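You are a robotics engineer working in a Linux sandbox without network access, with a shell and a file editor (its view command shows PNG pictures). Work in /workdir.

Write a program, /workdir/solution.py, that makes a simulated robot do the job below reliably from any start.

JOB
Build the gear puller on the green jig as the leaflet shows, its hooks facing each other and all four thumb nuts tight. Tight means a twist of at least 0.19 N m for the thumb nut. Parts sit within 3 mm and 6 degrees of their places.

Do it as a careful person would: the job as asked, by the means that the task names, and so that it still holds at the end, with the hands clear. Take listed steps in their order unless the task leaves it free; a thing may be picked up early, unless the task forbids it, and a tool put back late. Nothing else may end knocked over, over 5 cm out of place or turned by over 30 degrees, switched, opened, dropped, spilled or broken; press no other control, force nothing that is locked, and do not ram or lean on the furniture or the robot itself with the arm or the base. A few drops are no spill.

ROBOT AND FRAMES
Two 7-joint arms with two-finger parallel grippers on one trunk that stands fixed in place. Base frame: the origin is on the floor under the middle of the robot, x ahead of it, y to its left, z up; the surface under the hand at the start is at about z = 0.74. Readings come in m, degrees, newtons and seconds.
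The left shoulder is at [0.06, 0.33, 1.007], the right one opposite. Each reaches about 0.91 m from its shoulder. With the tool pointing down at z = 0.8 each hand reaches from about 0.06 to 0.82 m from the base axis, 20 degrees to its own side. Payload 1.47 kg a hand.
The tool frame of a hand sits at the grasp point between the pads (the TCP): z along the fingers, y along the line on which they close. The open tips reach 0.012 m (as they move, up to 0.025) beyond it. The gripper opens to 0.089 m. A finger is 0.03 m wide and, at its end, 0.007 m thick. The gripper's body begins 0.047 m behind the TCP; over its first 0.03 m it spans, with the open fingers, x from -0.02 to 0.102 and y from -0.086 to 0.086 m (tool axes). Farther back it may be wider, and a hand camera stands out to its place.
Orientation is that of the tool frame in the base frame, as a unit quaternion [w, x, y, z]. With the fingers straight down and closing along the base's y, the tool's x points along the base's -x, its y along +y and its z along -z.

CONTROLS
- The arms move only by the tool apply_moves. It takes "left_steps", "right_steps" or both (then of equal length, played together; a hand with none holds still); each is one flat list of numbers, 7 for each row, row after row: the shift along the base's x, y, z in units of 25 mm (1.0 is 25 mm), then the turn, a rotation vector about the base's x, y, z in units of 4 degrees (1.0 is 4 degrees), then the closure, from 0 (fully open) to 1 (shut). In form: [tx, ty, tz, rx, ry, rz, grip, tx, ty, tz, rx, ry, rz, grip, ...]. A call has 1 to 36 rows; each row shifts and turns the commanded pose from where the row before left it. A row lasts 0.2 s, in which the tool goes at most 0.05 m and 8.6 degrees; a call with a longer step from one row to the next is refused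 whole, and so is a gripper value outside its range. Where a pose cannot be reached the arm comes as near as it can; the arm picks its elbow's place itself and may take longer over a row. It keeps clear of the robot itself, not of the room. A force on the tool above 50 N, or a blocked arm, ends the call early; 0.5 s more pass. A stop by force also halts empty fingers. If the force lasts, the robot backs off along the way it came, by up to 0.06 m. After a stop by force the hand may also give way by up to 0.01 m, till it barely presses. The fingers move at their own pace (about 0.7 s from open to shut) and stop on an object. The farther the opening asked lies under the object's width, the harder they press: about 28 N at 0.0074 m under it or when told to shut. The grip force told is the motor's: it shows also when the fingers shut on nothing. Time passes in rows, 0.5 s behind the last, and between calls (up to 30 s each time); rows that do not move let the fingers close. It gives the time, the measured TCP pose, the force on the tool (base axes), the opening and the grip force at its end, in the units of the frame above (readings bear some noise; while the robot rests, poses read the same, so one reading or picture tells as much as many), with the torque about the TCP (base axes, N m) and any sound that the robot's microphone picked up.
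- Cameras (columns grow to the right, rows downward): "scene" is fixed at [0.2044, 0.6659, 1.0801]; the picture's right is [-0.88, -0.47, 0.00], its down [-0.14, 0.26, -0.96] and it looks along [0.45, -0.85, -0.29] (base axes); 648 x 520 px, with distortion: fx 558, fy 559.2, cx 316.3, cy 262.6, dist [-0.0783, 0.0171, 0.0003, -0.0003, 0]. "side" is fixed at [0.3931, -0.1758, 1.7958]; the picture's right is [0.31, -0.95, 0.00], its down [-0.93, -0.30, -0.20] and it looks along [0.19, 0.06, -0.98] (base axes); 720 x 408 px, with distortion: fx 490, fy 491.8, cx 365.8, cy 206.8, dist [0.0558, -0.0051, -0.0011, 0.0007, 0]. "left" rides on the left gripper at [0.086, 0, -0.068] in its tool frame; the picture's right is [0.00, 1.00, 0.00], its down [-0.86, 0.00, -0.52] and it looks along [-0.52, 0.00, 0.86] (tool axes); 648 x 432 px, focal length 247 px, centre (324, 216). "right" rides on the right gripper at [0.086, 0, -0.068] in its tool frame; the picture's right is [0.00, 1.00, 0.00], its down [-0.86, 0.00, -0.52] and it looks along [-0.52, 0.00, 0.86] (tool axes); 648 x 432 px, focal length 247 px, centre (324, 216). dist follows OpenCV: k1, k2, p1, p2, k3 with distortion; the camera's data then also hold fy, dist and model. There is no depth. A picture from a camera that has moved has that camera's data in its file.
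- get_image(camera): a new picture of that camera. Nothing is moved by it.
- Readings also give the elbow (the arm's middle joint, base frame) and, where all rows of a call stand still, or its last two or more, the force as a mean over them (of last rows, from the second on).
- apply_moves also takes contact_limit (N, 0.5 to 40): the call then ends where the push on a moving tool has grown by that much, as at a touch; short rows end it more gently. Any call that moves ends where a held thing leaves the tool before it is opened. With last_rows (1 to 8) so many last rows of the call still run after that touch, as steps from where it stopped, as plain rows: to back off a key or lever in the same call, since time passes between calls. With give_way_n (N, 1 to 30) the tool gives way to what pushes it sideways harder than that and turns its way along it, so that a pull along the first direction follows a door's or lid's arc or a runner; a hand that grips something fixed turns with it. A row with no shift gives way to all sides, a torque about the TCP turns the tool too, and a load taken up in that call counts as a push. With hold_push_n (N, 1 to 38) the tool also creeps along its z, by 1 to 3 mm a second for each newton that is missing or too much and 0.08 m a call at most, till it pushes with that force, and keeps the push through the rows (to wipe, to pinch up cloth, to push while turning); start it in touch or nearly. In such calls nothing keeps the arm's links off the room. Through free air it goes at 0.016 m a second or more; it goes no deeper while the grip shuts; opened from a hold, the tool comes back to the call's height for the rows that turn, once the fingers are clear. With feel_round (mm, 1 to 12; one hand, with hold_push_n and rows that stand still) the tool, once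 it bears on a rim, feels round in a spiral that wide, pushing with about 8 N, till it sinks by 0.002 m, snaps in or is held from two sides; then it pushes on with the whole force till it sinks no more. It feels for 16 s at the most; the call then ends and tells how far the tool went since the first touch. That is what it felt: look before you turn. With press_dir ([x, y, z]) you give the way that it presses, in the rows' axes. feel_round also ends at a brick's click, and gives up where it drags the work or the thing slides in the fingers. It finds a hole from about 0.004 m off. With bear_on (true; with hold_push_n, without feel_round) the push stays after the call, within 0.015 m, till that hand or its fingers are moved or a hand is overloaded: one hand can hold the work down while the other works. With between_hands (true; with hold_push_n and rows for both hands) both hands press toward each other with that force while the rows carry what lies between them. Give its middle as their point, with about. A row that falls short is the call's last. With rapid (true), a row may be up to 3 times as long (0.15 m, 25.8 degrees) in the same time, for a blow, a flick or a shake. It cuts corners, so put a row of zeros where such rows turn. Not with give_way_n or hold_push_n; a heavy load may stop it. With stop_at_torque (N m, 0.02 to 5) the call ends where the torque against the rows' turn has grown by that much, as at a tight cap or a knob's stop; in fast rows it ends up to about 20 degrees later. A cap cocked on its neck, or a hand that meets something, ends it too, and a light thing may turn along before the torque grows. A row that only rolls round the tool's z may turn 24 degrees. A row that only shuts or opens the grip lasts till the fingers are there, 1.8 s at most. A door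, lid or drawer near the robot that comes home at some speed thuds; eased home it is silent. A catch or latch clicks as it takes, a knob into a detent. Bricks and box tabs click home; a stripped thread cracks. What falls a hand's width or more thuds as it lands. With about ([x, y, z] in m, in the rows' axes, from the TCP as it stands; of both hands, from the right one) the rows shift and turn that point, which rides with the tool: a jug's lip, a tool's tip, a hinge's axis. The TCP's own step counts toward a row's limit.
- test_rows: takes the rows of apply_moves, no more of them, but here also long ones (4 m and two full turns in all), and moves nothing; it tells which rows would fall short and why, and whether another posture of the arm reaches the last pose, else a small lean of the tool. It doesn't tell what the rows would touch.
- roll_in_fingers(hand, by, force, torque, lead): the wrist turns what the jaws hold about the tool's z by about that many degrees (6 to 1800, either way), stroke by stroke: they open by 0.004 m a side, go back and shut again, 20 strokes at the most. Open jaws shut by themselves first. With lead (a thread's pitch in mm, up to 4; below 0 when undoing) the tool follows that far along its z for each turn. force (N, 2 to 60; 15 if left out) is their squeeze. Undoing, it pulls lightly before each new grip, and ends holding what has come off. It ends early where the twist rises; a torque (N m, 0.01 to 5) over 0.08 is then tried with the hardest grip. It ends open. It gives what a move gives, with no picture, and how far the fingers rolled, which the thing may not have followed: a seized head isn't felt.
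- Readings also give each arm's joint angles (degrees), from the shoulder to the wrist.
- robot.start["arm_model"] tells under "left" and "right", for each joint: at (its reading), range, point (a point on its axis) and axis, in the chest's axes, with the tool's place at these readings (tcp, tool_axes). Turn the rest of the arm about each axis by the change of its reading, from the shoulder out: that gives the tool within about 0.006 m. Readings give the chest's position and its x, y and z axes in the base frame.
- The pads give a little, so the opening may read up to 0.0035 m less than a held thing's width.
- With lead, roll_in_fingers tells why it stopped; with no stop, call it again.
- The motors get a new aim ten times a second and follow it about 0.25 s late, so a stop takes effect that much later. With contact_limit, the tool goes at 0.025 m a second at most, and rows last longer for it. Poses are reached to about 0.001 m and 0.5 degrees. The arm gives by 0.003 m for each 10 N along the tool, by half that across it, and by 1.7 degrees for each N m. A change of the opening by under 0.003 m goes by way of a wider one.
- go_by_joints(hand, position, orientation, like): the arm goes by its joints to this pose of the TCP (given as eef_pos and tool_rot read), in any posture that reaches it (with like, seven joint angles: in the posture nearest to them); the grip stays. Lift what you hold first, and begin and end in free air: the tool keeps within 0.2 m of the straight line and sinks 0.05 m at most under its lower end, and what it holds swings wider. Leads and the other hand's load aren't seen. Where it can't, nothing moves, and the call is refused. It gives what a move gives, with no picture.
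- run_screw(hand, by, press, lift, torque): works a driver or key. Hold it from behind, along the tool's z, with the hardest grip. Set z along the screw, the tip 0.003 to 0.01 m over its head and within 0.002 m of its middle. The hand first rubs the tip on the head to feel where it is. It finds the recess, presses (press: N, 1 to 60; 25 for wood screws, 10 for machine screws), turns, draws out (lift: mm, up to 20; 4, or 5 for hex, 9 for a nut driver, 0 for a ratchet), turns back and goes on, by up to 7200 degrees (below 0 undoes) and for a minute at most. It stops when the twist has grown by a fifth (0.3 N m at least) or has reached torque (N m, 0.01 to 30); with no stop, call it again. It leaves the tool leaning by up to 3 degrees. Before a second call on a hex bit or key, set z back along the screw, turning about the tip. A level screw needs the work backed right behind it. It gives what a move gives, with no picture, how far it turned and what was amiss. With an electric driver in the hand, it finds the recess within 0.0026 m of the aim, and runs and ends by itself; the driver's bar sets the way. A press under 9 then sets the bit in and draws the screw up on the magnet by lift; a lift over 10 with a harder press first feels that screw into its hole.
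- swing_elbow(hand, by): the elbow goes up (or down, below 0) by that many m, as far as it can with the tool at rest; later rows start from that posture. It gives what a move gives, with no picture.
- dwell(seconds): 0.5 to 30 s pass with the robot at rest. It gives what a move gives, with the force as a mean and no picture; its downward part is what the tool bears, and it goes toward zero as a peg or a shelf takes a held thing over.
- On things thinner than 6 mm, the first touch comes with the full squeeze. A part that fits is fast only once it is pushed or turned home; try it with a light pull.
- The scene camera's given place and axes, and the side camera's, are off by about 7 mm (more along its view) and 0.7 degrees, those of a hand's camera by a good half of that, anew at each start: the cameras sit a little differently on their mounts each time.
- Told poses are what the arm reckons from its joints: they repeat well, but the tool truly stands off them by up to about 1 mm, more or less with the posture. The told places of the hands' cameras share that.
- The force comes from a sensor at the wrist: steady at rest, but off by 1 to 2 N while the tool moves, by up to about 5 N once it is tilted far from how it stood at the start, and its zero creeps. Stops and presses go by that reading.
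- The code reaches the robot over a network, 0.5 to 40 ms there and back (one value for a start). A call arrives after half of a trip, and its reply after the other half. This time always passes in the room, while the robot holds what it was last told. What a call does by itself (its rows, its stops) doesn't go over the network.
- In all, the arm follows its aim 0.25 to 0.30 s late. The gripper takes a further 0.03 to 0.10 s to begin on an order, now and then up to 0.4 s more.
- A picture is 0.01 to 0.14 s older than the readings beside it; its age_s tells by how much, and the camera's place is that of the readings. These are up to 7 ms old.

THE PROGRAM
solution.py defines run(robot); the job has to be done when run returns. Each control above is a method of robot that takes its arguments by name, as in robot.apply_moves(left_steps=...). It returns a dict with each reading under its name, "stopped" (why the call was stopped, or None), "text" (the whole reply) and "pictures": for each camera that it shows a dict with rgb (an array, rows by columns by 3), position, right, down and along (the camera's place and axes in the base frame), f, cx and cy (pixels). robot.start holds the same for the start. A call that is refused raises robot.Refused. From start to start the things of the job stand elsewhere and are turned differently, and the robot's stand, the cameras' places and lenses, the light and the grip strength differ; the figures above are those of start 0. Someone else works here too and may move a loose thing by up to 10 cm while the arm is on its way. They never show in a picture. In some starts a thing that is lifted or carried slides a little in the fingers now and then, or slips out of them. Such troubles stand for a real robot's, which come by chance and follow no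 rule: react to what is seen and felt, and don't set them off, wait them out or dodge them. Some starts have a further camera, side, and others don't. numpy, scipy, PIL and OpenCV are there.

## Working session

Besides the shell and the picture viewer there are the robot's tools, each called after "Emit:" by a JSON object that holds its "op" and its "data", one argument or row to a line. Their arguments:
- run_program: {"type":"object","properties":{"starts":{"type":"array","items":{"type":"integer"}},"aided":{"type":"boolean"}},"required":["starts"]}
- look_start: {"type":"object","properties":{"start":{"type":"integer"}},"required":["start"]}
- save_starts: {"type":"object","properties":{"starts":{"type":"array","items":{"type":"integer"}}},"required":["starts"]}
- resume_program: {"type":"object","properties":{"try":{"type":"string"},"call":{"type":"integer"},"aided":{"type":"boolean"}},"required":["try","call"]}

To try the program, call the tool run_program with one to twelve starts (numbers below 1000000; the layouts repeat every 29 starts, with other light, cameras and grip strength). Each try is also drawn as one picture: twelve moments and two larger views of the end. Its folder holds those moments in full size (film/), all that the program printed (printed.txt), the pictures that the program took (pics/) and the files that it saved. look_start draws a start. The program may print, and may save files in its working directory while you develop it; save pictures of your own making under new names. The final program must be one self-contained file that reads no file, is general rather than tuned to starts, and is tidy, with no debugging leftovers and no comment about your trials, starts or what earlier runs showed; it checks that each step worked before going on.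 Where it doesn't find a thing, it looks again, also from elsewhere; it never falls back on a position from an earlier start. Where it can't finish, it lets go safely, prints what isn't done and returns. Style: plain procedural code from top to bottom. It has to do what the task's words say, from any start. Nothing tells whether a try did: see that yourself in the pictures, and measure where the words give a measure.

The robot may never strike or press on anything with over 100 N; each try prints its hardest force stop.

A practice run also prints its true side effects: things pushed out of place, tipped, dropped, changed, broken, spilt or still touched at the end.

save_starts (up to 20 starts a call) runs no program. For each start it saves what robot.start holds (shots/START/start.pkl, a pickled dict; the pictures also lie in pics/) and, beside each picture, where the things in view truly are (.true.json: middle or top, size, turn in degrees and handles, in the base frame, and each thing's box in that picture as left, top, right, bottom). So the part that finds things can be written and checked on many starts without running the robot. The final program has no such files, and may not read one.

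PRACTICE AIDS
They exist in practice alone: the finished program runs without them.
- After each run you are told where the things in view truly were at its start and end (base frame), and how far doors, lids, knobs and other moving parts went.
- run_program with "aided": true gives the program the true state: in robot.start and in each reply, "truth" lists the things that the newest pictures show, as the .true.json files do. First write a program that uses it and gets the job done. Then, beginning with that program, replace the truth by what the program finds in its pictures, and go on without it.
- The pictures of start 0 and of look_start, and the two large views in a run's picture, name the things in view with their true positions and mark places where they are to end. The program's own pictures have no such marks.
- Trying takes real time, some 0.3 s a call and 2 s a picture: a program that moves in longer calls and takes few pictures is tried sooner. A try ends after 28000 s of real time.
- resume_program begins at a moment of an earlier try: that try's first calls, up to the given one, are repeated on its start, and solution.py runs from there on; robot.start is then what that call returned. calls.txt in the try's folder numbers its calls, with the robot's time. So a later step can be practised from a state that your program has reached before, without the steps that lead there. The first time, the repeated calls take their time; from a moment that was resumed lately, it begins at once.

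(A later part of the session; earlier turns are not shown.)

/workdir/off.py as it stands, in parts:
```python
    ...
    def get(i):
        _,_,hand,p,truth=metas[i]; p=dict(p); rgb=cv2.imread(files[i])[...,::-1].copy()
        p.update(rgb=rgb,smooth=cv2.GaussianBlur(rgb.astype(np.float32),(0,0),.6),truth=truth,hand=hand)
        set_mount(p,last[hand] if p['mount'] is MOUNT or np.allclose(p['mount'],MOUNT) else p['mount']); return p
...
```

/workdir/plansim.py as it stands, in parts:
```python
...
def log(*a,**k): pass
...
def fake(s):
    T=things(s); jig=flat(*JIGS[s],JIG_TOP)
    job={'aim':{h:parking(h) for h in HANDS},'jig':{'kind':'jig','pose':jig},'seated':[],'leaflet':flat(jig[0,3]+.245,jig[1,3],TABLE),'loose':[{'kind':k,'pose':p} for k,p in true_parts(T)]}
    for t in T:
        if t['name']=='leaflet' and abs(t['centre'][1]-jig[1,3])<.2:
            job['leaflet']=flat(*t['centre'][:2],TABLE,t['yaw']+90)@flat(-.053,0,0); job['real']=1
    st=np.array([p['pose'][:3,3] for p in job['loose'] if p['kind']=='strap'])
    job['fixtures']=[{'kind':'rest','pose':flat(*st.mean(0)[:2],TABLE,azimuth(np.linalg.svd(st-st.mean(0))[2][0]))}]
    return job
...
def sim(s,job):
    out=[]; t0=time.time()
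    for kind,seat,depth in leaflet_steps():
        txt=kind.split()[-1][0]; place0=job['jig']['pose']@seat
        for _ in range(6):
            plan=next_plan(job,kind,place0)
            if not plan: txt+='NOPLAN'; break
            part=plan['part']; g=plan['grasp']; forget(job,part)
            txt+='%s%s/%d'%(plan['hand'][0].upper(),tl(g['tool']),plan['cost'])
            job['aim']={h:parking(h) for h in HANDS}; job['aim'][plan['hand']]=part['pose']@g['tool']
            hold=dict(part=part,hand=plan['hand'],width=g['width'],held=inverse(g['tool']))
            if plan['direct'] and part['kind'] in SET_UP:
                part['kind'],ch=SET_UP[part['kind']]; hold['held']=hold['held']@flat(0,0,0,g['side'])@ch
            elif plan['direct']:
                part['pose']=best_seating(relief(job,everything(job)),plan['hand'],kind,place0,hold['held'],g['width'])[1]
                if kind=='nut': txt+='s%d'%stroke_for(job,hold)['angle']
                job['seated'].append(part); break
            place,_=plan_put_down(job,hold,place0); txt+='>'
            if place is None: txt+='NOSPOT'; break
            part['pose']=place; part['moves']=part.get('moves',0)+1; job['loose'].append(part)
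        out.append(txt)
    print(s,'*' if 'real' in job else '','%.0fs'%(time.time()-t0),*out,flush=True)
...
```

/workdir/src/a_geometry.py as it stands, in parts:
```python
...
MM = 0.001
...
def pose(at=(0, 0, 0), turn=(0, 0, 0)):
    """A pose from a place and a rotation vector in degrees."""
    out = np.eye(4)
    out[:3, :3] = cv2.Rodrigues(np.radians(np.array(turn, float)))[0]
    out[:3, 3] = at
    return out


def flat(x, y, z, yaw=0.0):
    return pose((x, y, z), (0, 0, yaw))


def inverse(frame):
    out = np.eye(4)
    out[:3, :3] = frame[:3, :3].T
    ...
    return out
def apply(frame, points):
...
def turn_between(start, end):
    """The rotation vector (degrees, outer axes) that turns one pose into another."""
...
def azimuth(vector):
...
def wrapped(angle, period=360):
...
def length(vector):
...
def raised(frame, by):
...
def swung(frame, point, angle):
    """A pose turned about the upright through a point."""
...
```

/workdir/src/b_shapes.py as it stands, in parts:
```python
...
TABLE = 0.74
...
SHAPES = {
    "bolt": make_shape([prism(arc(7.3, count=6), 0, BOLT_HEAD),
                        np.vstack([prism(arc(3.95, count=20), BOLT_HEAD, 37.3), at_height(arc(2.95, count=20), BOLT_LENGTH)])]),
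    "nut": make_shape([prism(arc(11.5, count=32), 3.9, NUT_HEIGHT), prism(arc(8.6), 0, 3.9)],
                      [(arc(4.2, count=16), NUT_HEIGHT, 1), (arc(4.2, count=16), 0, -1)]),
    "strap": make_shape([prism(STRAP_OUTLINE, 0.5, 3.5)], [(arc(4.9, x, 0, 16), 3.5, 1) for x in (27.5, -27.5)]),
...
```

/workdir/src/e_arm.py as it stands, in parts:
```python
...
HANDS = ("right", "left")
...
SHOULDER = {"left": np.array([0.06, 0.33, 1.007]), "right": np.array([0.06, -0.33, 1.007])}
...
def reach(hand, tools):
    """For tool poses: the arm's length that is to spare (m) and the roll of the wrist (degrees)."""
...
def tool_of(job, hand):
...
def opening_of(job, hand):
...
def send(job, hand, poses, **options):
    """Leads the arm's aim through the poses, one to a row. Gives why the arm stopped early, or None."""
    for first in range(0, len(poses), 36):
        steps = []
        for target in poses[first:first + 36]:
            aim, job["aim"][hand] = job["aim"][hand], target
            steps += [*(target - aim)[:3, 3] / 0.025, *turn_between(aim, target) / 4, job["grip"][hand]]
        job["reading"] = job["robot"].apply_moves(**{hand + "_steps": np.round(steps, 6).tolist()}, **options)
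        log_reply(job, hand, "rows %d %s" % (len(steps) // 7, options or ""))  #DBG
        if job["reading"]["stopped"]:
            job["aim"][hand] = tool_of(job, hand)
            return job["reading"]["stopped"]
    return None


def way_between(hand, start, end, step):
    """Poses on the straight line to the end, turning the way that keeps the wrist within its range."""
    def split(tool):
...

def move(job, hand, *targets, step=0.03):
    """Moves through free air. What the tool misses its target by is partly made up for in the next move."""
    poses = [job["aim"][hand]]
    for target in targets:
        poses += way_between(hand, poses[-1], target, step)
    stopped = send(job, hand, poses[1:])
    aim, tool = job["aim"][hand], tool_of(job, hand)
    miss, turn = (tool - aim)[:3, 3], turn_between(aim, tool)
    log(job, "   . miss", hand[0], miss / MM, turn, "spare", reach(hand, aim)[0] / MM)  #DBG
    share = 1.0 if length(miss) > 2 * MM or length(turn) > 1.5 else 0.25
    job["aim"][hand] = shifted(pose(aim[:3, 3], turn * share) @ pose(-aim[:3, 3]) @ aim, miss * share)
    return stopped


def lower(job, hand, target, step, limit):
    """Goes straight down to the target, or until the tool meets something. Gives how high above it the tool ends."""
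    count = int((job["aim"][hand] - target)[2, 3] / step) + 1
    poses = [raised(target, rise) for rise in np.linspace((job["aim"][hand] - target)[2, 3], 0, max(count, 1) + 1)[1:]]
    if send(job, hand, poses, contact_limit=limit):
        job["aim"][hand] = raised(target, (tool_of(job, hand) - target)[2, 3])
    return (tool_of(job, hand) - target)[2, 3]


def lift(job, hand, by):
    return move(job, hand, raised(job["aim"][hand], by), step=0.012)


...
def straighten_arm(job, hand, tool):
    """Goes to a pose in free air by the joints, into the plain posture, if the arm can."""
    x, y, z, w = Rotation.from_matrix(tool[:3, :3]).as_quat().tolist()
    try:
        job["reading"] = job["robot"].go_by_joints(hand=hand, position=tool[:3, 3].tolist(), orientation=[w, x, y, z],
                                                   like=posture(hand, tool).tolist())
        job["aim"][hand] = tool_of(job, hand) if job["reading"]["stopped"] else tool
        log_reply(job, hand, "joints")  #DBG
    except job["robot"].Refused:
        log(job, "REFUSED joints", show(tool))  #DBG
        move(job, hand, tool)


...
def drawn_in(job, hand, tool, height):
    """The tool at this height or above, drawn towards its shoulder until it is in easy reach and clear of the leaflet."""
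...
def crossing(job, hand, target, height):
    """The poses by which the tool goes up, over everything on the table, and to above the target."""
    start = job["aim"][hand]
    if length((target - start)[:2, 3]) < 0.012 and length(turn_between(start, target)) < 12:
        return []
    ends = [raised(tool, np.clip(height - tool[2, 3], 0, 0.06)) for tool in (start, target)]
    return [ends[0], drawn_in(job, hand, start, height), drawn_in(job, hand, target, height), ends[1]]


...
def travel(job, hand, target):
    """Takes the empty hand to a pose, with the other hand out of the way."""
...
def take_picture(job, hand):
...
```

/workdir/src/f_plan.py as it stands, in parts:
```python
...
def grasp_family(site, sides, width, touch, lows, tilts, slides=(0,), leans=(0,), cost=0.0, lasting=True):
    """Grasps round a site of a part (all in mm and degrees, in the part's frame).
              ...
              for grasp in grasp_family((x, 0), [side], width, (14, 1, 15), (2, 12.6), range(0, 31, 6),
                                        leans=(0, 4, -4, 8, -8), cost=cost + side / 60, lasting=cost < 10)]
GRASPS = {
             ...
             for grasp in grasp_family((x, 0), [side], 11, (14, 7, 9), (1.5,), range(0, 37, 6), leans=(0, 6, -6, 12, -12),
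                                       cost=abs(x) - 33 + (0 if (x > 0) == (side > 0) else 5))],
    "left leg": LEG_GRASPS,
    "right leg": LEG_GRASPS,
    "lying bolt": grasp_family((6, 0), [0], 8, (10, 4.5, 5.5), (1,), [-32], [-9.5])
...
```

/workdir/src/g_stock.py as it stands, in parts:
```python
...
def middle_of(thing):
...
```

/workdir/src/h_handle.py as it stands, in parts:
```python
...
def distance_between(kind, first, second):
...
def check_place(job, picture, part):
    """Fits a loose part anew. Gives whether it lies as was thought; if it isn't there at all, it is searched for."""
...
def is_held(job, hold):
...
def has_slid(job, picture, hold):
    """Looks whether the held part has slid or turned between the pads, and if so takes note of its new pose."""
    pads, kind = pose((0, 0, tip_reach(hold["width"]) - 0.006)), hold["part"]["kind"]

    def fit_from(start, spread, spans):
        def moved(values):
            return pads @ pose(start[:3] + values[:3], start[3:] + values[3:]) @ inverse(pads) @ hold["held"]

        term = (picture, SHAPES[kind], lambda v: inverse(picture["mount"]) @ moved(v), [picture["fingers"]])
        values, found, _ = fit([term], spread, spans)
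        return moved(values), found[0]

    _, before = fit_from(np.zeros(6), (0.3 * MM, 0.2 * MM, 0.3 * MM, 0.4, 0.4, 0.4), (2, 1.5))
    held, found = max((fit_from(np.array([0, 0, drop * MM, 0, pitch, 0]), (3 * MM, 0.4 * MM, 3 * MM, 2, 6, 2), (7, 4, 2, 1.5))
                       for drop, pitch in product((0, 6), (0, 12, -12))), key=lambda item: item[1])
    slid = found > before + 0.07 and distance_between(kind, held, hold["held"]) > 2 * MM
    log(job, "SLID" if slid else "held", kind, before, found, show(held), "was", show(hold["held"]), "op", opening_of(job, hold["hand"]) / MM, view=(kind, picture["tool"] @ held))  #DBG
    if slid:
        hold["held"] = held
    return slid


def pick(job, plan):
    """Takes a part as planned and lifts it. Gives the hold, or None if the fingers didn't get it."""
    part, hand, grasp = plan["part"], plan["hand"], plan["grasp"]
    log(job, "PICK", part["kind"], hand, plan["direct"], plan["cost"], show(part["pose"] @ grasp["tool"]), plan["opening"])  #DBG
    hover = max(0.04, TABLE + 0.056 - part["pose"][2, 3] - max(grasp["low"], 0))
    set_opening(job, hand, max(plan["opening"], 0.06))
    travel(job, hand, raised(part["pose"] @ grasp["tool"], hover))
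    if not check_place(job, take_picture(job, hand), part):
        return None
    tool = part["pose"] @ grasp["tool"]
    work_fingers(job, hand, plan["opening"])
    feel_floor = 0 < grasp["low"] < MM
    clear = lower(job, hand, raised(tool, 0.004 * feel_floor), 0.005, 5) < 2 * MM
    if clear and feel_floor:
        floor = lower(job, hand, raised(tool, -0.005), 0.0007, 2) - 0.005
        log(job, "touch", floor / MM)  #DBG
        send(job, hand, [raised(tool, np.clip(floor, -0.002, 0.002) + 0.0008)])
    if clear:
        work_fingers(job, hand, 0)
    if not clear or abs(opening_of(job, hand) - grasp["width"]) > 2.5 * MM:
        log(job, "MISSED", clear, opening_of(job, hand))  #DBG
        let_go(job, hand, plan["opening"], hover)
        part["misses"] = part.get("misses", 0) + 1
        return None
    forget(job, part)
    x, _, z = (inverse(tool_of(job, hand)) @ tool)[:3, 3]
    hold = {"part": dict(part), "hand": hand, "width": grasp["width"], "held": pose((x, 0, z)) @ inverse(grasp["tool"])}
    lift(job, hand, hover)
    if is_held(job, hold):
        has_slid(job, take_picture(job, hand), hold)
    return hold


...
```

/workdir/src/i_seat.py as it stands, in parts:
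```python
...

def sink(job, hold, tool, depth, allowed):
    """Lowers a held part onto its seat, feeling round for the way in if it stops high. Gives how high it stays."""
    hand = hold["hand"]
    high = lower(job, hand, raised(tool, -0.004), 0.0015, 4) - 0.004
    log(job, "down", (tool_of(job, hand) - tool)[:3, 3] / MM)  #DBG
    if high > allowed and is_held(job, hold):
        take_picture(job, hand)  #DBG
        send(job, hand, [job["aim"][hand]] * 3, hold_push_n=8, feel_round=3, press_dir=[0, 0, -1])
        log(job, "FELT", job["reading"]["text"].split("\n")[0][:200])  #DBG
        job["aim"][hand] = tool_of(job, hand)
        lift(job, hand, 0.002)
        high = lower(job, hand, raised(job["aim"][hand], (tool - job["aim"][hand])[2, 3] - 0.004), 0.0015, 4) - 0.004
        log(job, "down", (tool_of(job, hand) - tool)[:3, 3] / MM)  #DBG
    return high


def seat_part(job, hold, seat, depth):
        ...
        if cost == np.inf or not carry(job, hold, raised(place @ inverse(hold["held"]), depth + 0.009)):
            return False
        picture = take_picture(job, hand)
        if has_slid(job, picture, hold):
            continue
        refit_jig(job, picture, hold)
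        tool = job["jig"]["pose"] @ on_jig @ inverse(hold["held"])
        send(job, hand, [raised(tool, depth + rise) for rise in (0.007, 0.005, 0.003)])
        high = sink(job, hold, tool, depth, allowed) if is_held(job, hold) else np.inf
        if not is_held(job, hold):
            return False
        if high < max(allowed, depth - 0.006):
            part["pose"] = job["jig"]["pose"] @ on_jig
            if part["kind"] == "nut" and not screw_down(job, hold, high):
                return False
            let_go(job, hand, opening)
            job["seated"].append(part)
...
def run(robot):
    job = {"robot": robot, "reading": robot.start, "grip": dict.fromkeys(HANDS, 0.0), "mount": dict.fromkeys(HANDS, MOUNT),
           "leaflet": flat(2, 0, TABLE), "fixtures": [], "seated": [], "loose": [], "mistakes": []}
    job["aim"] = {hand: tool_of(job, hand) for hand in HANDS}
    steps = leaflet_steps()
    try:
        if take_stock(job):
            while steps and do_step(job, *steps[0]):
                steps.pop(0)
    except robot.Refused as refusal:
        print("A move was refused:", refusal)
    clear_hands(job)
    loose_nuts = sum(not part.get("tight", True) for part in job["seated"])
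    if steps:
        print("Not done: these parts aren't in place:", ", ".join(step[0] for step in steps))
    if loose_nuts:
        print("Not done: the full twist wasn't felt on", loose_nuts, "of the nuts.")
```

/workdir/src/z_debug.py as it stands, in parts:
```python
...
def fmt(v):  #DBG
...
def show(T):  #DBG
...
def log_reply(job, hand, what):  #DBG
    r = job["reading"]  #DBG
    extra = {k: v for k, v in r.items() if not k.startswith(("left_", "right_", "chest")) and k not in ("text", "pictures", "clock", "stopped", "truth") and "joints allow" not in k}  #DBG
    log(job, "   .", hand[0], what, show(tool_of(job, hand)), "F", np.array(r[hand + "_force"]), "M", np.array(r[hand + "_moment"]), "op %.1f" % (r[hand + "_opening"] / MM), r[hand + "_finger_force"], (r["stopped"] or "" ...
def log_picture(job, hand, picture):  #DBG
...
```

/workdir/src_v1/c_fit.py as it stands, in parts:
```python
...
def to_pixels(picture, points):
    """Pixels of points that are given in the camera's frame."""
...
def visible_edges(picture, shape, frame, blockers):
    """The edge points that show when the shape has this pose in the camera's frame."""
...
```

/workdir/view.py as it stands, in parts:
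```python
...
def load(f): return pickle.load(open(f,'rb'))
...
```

```bash
cd /workdir && cat ps1.txt ps2.txt | cut -c1-200; cat layouts.py | head -30; python3 - <<'EOF'
import json,glob
for s in (0,2,8,15,19,21,23):
    names=set()
    for f in glob.glob('shots/%d/pics/*.true.json'%s):
        for t in json.load(open(f)):
            if isinstance(t,dict) and ('leaf' in t['name'] or 'stand' in t['name']): names.add((t['name'],tuple(t['centre']),t.get('yaw')))
    print(s,names)
EOF
```

```text
0  5s bR0/3 bR0/0 bR0/0 bR0/0 sR0/1 sR0/0 yNOPLAN lR18/14 lR6/5 sR0/1 sL0/28>R0/3 nR0/0s318 nR0/0s318 nR0/0s318 nR0/0s318
1  6s bL0/3 bL0/0 bR0/3 bL24/9 sL0/0 sL0/1 yL0/5 lR0/5 lR18/17 sL0/4 sL24/56>L0/1 nR0/3s318 nR0/0s318 nR0/0s318 nR36/39>R0/0s318
2  6s bR0/3 bR0/0 bR0/0 bNOPLAN sL0/4 sL0/1 yL0/4 lR0/5 lR0/3 sL0/4 sL0/2 nL0/0s318 nR0/3s318 nR0/0s318 nR6/26>R0/0s318
3  5s bR0/3 bR0/0 bL0/3 bL30/10 sL0/1 sR0/4 yR18/11 lR0/2 lR0/2 sL0/4 sL0/29>R0/3 nR0/0s318 nR0/0s318 nR0/0s318 nR0/0s318
4  6s bR0/3 bR0/0 bR0/0 bR6/1 sR0/1 sL0/28>R0/4 yR0/2 lR0/2 lR0/2 sL0/3 sL0/28>R0/4 nR0/0s318 nR0/0s318 nR18/33>R0/0s318 nR18/33>R0/0s318
5  6s bL0/3 bL0/0 bL6/1 bL30/10 sL0/0 sL0/1 yL0/2 lR0/5 lR0/2 sR0/1 sL0/4 nR0/3s318 nR0/0s318 nR0/0s318 nR36/39>R0/0s318
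6  6s bR0/3 bR0/0 bR0/0 bL18/7 sL2/6 sL0/28>R0/3 yR0/1 lR0/2 lR7/48>R0/3 sL2/10 sL12/41>R0/3 nR0/0s318 nR0/0s318 nR12/30>R0/0s318 nR12/32>R0/0s318
7  6s bL0/3 bL6/1 bR6/4 bR0/0 sL0/3 sL0/1 yL0/4 lR0/5 lR0/2 sL0/3 sL0/1 nL0/0s318 nL0/1s318 nL24/35>L0/0s318 nL30/37>L0/0s318
8  5s bR0/3 bR0/0 bR0/0 bR0/0 sL0/3 sL0/1 yL0/0 lR0/5 lR18/14 sL0/3 sNOPLAN nL0/0s318 nR0/3s318 nR0/0s318 nL0/3s318
9  6s bR0/3 bR0/0 bR0/0 bR24/6 sL0/3 sL0/1 yL0/0 lR0/16 lR0/3 sL0/3 sL0/2 nR0/3s318 nR0/0s318 nR0/27>R0/0s318 nR12/32>R0/0s318
10  5s bR0/3 bR0/0 bL0/3 bR18/8 sL0/3 sL0/1 yL0/5 lR0/5 lR0/3 sL0/3 sL0/1 nL0/0s318 nR0/3s318 nR0/0s318 nR0/0s318
11  6s bR0/3 bR0/0 bL0/3 bL36/11 sL0/0 sL0/1 yL0/0 lR0/5 lR0/2 sL0/3 sL0/1 nL0/0s318 nR0/3s318 nL0/11s318 nL18/37>L0/0s318
12  6s bL0/3 bL0/0 bL0/0 bL0/0 sL0/0 sL0/1 yL0/5 lR0/16 lR6/5 sL0/3 sL0/1 nL0/0s318 nR0/3s318 nR0/17s318 nR6/27>R0/0s318
13  5s bR0/3 bR0/0 bR0/2 bR6/3 sR0/1 sL0/28>R0/3 yR0/0 lR12/9 lR0/2 sL0/6 sL24/44>R0/3 nR0/0s318 nR0/0s318 nR0/0s318 nR0/0s318
14  5s bL0/3 bL0/0 bL18/4 bL24/6 sL0/0 sL0/1 yL0/1 lR0/5 lR0/9 sL0/4 sL8/37>L0/1 nL0/0s318 nL0/1s318 nL0/0s318 nR0/3s318
15  5s bL0/3 bL0/0 bR0/3 bR6/3 sL0/3 sL0/1 yL0/5 lR0/5 lL18/18 sL0/0 sL0/1 nL0/0s318 nL0/0s318 nL0/0s318 nNOPLAN
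16  6s bL0/3 bL0/0 bL0/0 bL0/0 sL0/0 sL0/1 yL0/0 lL12/10 lL0/3 sL0/0 sL0/1 nR0/28>L0/3s318 nR0/3s318 nR0/1s318 nR6/27>R0/0s318
17  5s bL0/3 bL6/2 bR0/3 bR18/4 sL0/3 sL2/6 yL0/4 lR18/16 lR0/3 sL0/3 sL2/10 nL0/0s318 nR0/3s318 nR0/0s318 nR0/0s318
18  7s bR0/3 bR0/0 bR36/11 bL42/15 sL0/0 sL0/28>R2/7 yR0/0 lR0/2 lR0/32>R0/3 sL0/3 sL0/28>R2/7 nR0/0s318 nR0/0s318 nR0/0s318 nR0/31>R0/0s318
19  5s bL0/3 bL0/0 bL6/1 bR0/3 sL0/3 sL0/1 yL12/13 lL0/15 lNOPLAN sL0/0 sL0/1 nL0/0s318 nR0/3s318 nR0/0s318 nR0/0s318
20  5s bL0/3 bL0/0 bL0/0 bL0/0 sL0/0 sL0/1 yL0/1 lR0/5 lR0/2 sL0/3 sL0/1 nL0/0s318 nL0/2s318 nR0/3s318 nR0/4s318
21  5s bL0/3 bL0/0 bL0/0 bL24/6 sL0/0 sL0/1 yR0/7 lR0/2 lR7/46>R0/3 sL0/3 sNOPLAN nL0/0s318 nL0/2s318 nR0/3s318 nR0/14s318
22  5s bR0/3 bR0/0 bR0/0 bR0/0 sR0/1 sR0/0 yR0/1 lR0/2 lR0/4 sL0/3 sL0/1 nL0/0s318 nR0/3s318 nR0/0s318 nR0/0s318
23  6s bL0/3 bL0/0 bL0/1 bNOPLAN sL0/0 sL0/1 yL0/1 lL0/3 lR0/6 sL0/4 sL0/1 nL0/0s318 nL0/0s318 nL0/0s318 nL0/0s318
24  6s bL0/3 bL6/1 bL0/0 bL0/0 sL0/0 sL0/1 yL0/5 lR0/5 lR0/3 sL0/3 sL0/1 nR0/3s318 nR0/0s318 nR0/0s318 nR12/32>R0/0s318
25  6s bR6/6 bR18/4 bL6/4 bL18/4 sL0/35>R2/10 sL0/28>R0/3 yL12/12 lR0/5 lR0/3 sL0/37>R4/12 sL8/40>R0/3 nR12/50s120 nR12/50s162 nR0/0s318 nR12/32>R0/0s318
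26  7s bR0/3 bR0/0 bL0/3 bL24/6 sL0/1 sR0/3 yR0/5 lR0/2 lL0/5 sL0/1 sL0/29>R2/7 nR0/0s318 nR0/0s318 nR0/28>R0/0s318 nR18/33>R0/0s318
27  6s bL0/3 bL0/0 bR6/4 bR36/15 sL0/3 sL0/1 yL0/4 lR6/8 lR0/4 sL0/3 sL0/1 nL0/0s318 nL0/0s318 nL0/0s318 nL0/2s318
28  7s bL0/3 bL6/2 bR0/3 bL36/23 sL0/0 sL0/1 yL0/5 lR18/16 lR0/4 sL0/3 sL0/1 nL0/0s318 nR0/3s318 nR0/0s318 nR18/34>R0/0s318
import pickle, json, glob, numpy as np
def things(s):
    T={}
    for f in glob.glob(f'shots/{s}/pics/*.true.json'):
        for t in json.load(open(f))['things']: T[(t['name'],tuple(t['centre']))]=t
    return list(T.values())
0 set()
2 set()
8 set()
15 set()
19 set()
21 set()
23 set()
```

```bash
cd /workdir && python3 - <<'EOF'
s=open('plansim.py').read()
s=s.replace("    st=np.array(","""    for f in glob.glob('runs/*_start*/log.txt'):
        if int(f.split('start')[1].split('/')[0])%29==s:
            for l in open(f):
                if 'leaflet (' in l:
                    w=l.split('leaflet (')[1].split(); job['leaflet']=flat(float(w[0])*MM,float(w[1])*MM,TABLE,float(w[3][1:].rstrip(')'))); job['real']=1; break
    st=np.array(""")
s=s.replace("if not plan: txt+='NOPLAN'; break","""if not plan:
                txt+='NOPLAN'
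                for p in job['loose']:
                    if p['kind']==kind:
                        m=middle_of(p); txt+='[%s d%.3f az%.0f leaf%s]'%(show(p['pose']),min(length((m-SHOULDER[h])[:2]) for h in HANDS),azimuth(m-SHOULDER['left' if m[1]>0 else 'right']),fmt(apply(inverse(job['leaflet']),m)[:2]))
                break""")
open('plansim.py','w').write(s)
EOF
python3 plansim.py 0 2 8 15 19 21 23 | sed 's/ t0.0,0.0//g' | grep -o -e '^[0-9]* \*\?' -e '.NOPLAN\[[^]]*\]'
```

```text
0 *
yNOPLAN[(841.0 155.0 740.0 y-105.0) d0.800 az-13 leaf[0.00 0.36]
2 *
8 *
15 
nNOPLAN[(823.0 -219.0 740.0 y147.0) d0.771 az8 leaf[0.00 -0.25]
19 
lNOPLAN[(867.3 -228.1 740.0 y41.0) d0.775 az6 leaf[0.01 -0.24]
21 
sNOPLAN[(783.0 236.0 755.0 y-92.0 t0.0,-0.0) d0.729 az-7 leaf[-0.04 0.25]
23 
bNOPLAN[(879.0 291.0 740.0 y-82.0) d0.820 az-3 leaf[0.06 0.21]
```

```bash
cd /workdir && python3 - <<'EOF'
import re
def sub(f,a,b,n=1):
    s=open(f).read(); assert s.count(a)>=1,(f,a); open(f,'w').write(s.replace(a,b) if n==0 else s.replace(a,b,n))
E='src/e_arm.py'
sub(E,'''        if job["reading"]["stopped"]:
            job["aim"][hand] = tool_of(job, hand)
            return job["reading"]["stopped"]
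    return None
''','''        stopped = job["reading"]["stopped"] or ("out of reach" if "out of reach" in job["reading"]["text"] else None)
        if stopped:
            job["aim"][hand] = tool_of(job, hand)
            return stopped
    return None
''')
sub(E,'''def move(job, hand, *targets, step=0.03):
    """Moves through free air. What the tool misses its target by is partly made up for in the next move."""
    poses = [job["aim"][hand]]
    for target in targets:
        poses += way_between(hand, poses[-1], target, step)
    stopped = send(job, hand, poses[1:])
''','''def glide(job, hand, *targets, step=0.03):
    """Moves through free air. What the tool misses its target by is partly made up for in the next move."""
    poses = [job["aim"][hand]]
    for target in targets:
        poses += way_between(hand, poses[-1], target, step)
    stopped = send(job, hand, poses[1:])
''')
sub(E,'''def lower(job, hand, target, step, limit):
    """Goes straight down to the target, or until the tool meets something. Gives how high above it the tool ends."""
    count = int((job["aim"][hand] - target)[2, 3] / step) + 1
    poses = [raised(target, rise) for rise in np.linspace((job["aim"][hand] - target)[2, 3], 0, max(count, 1) + 1)[1:]]
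''','''def move(job, hand, *targets, step=0.03):
    """Moves through the targets. If the arm is stuck on the way, it goes up and over by its joints."""
    stopped = glide(job, hand, *targets, step=step)
    if stopped and "left the tool" not in stopped:
        log(job, "STUCK", stopped, job["reading"]["text"][-300:].replace("\\n", " "))  #DBG
        glide(job, hand, risen(hand, job["aim"][hand], 0.05), drawn_in(job, hand, job["aim"][hand], 0.93))
        straighten_arm(job, hand, drawn_in(job, hand, targets[-1], 0.93))
        stopped = glide(job, hand, risen(hand, targets[-1], 0.04), targets[-1])
        if stopped and "left the tool" not in stopped:
            raise RuntimeError(f"the {hand} arm didn't get to its place: {stopped}")


def lower(job, hand, target, step, limit):
    """Goes straight down to the target, or until the tool meets something. Gives how high above it the tool ends."""
    height = (job["aim"][hand] - target)[2, 3]
    if length(turn_between(job["aim"][hand], target)) > 3 or length((job["aim"][hand] - target)[:2, 3]) > 0.005:
        glide(job, hand, raised(target, height))
    poses = [raised(target, rise) for rise in np.linspace(height, 0, int(abs(height) / step) + 2)[1:]]
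''')
sub(E,'''def lift(job, hand, by):
    return move(job, hand, raised(job["aim"][hand], by), step=0.012)
''','''def risen(hand, tool, by):
    """The tool straight above its place: by so much, or as far as the arm reaches."""
    while by > 0 and reach(hand, raised(tool, by))[0] < 0.002:
        by -= 0.002
    return raised(tool, max(by, 0.0))


def lift(job, hand, by):
    glide(job, hand, risen(hand, job["aim"][hand], by), step=0.012)
''')
sub(E,'''        log(job, "REFUSED joints", show(tool))  #DBG
        move(job, hand, tool)''','''        log(job, "REFUSED joints", show(tool))  #DBG
        glide(job, hand, tool)''')
sub(E,'ends = [raised(tool, np.clip(height - tool[2, 3], 0, 0.06)) for tool in (start, target)]','ends = [risen(hand, tool, min(height - tool[2, 3], 0.06)) for tool in (start, target)]')
F='src/f_plan.py'
sub(F,'''leans=(0, 4, -4, 8, -8), cost=cost + side / 60, lasting=cost < 10)]''','''leans=(0, 4, -4, 8, -8, 16, -16, 24, -24), cost=cost + side / 60, lasting=cost < 10)]''')
sub(F,'''                                       cost=abs(x) - 33 + (0 if (x > 0) == (side > 0) else 5))],''','''                                       cost=abs(x) - 33 + (0 if (x > 0) == (side > 0) else 5))]
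    + [grasp for y, side in ((-26, 90), (26, 270))
       for grasp in grasp_family((0, y), [side], 22.5, (14, 1, 15), (2,), range(0, 43, 6), leans=(0, 8, -8), cost=10, lasting=False)],''')
H='src/h_handle.py'
sub(H,'''    travel(job, hand, raised(part["pose"] @ grasp["tool"], hover))
    if not check_place(job, take_picture(job, hand), part):
        return None
    tool = part["pose"] @ grasp["tool"]
''','''    planned = part["pose"] @ grasp["tool"]
    travel(job, hand, raised(planned, hover))
    if not check_place(job, take_picture(job, hand), part):
        return None
    tool = part["pose"] @ grasp["tool"]
    if part["kind"] == "bolt":
        tool = swung(tool, part["pose"][:3, 3], turn_between(tool, planned)[2])
''')
sub(H,'''"held": pose((x, 0, z)) @ inverse(grasp["tool"])}''','''"held": pose((x, 0, z)) @ inverse(tool) @ part["pose"]}''')
sub(H,'''    if not clear or abs(opening_of(job, hand) - grasp["width"]) > 2.5 * MM:''','''    if not clear or not -2.5 * MM < opening_of(job, hand) - grasp["width"] < (2.5 if grasp["lasting"] else 5) * MM:''')
sub(H,'''    slid = found > before + 0.07 and distance_between(kind, held, hold["held"]) > 2 * MM
    log(job, "SLID" if slid else "held", kind, before, found,''','''    shown = visible_edges(picture, SHAPES[kind], inverse(picture["mount"]) @ held, [picture["fingers"]])
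    new, old = (to_pixels(picture, apply(inverse(picture["mount"]) @ frame, SHAPES[kind]["points"][shown])) for frame in (held, hold["held"]))
    shift = np.percentile(np.linalg.norm(new - old, axis=1), 75) if len(shown) else 0
    slid = found > before + 0.15 and shift > 4
    log(job, "SLID" if slid else "held", kind, before, found, shift,''')
s=open(H).read(); s=re.sub(r'def distance_between.*?\n\n\n','',s,flags=re.S,count=1); open(H,'w').write(s)
I='src/i_seat.py'
sub(I,'def sink(job, hold, tool, depth, allowed):','def sink(job, hold, tool, allowed):')
sub(I,'sink(job, hold, tool, depth, allowed) if','sink(job, hold, tool, allowed) if')
sub(I,'''    if high > allowed and is_held(job, hold):
        take_picture''','''    if allowed < high < 0.0045 and is_held(job, hold):
        high = lower(job, hand, raised(tool, -0.004), 0.001, 8) - 0.004
        log(job, "pushed", (tool_of(job, hand) - tool)[:3, 3] / MM)  #DBG
    if high > allowed and is_held(job, hold):
        take_picture''')
sub(I,'''        log(job, "FELT", job["reading"]["text"].split("\\n")[0][:200])  #DBG''','''        log(job, "FELT", [l for l in job["reading"]["text"].split("\\n") if not l.startswith(("left_", "right_", "chest", "truth"))])  #DBG''')
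sub(I,'''    except robot.Refused as refusal:
        print("A move was refused:", refusal)''','''    except (robot.Refused, RuntimeError) as trouble:
        print("Stopped early:", trouble)''')
Z='src/z_debug.py'
sub(Z,'''(r["stopped"] or "")[:110], extra or "")  #DBG''','''(r["stopped"] or "")[:60], [k for k in extra if "stopped in" not in k] and extra or "", held_truth(job, hand))  #DBG''')
open(Z,'a').write('''def held_truth(job, hand):  #DBG
    T = job["reading"].get("truth") or []; tool = tool_of(job, hand)  #DBG
    T = [t for t in T if length(np.array(t["centre"]) - apply(tool, (0, 0, .025))) < .05 and t["name"].split()[-1] in ("bolt", "nut", "strap", "yoke", "leg")]  #DBG
    if job["grip"][hand] < 1 or not T: return ""  #DBG
    t = min(T, key=lambda t: length(np.array(t["centre"]) - apply(tool, (0, 0, .025))))  #DBG
    return "HT %s %.1f %.1f %.1f %d %.0f" % (t["name"].split()[-1], *apply(inverse(tool), t["centre"]) / MM, t["tilt"], wrapped(t["yaw"] - azimuth(tool[:, 0])))  #DBG
''')
EOF
python3 build.py && time python3 plansim.py 0 19 6 21 | cut -c1-300; grep -h "out of reach" runs/009_start25/log.txt | head -2 | cut -c150-420
```

```text
1474 lines
0 * 5s bR0/3 bR0/0 bR0/0 bR0/0 sR0/1 sR0/0 yL24/52>R0/8 lR12/12 lR12/8 sR0/1 sL0/28>R0/3 nR0/0s318 nR0/0s318 nR0/0s318 nR0/0s318
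19  5s bL0/3 bL0/0 bL6/1 bR0/3 sL0/3 sL0/1 yL12/13 lL0/15 lNOPLAN[(867.3 -228.1 740.0 y41.0 t0.0,0.0) d0.775 az6 leaf[0.01 -0.24]] sL0/0 sL0/1 nL0/0s318 nR0/3s318 nR0/0s318 nR0/0s318
6  7s bR0/3 bR0/0 bR0/0 bL18/7 sL2/6 sL0/28>R0/3 yR0/1 lR0/2 lR7/48>R0/3 sL2/10 sL12/41>R0/3 nR0/0s318 nR0/0s318 nR12/30>R0/0s318 nR12/32>R0/0s318
21  6s bL0/3 bL0/0 bL0/0 bL24/6 sL0/0 sL0/1 yR0/7 lR0/2 lR7/46>R0/3 sL0/3 sNOPLAN[(783.0 236.0 755.0 y-92.0 t0.0,-0.0) d0.729 az-7 leaf[-0.04 0.25]] nL0/0s318 nL0/2s318 nR0/3s318 nR0/14s318
ached as far as the arm can': 'row 2 (row 2: the arm is stretched; short by 0.011 m and 0.0 degrees)'}
ched as far as the arm can': 'row 11 (row 11: the arm would meet the other arm; short by 0.023 m and 1.0 degrees)'}
real	0m24.240s
user	0m23.386s
sys	0m0.582s
```

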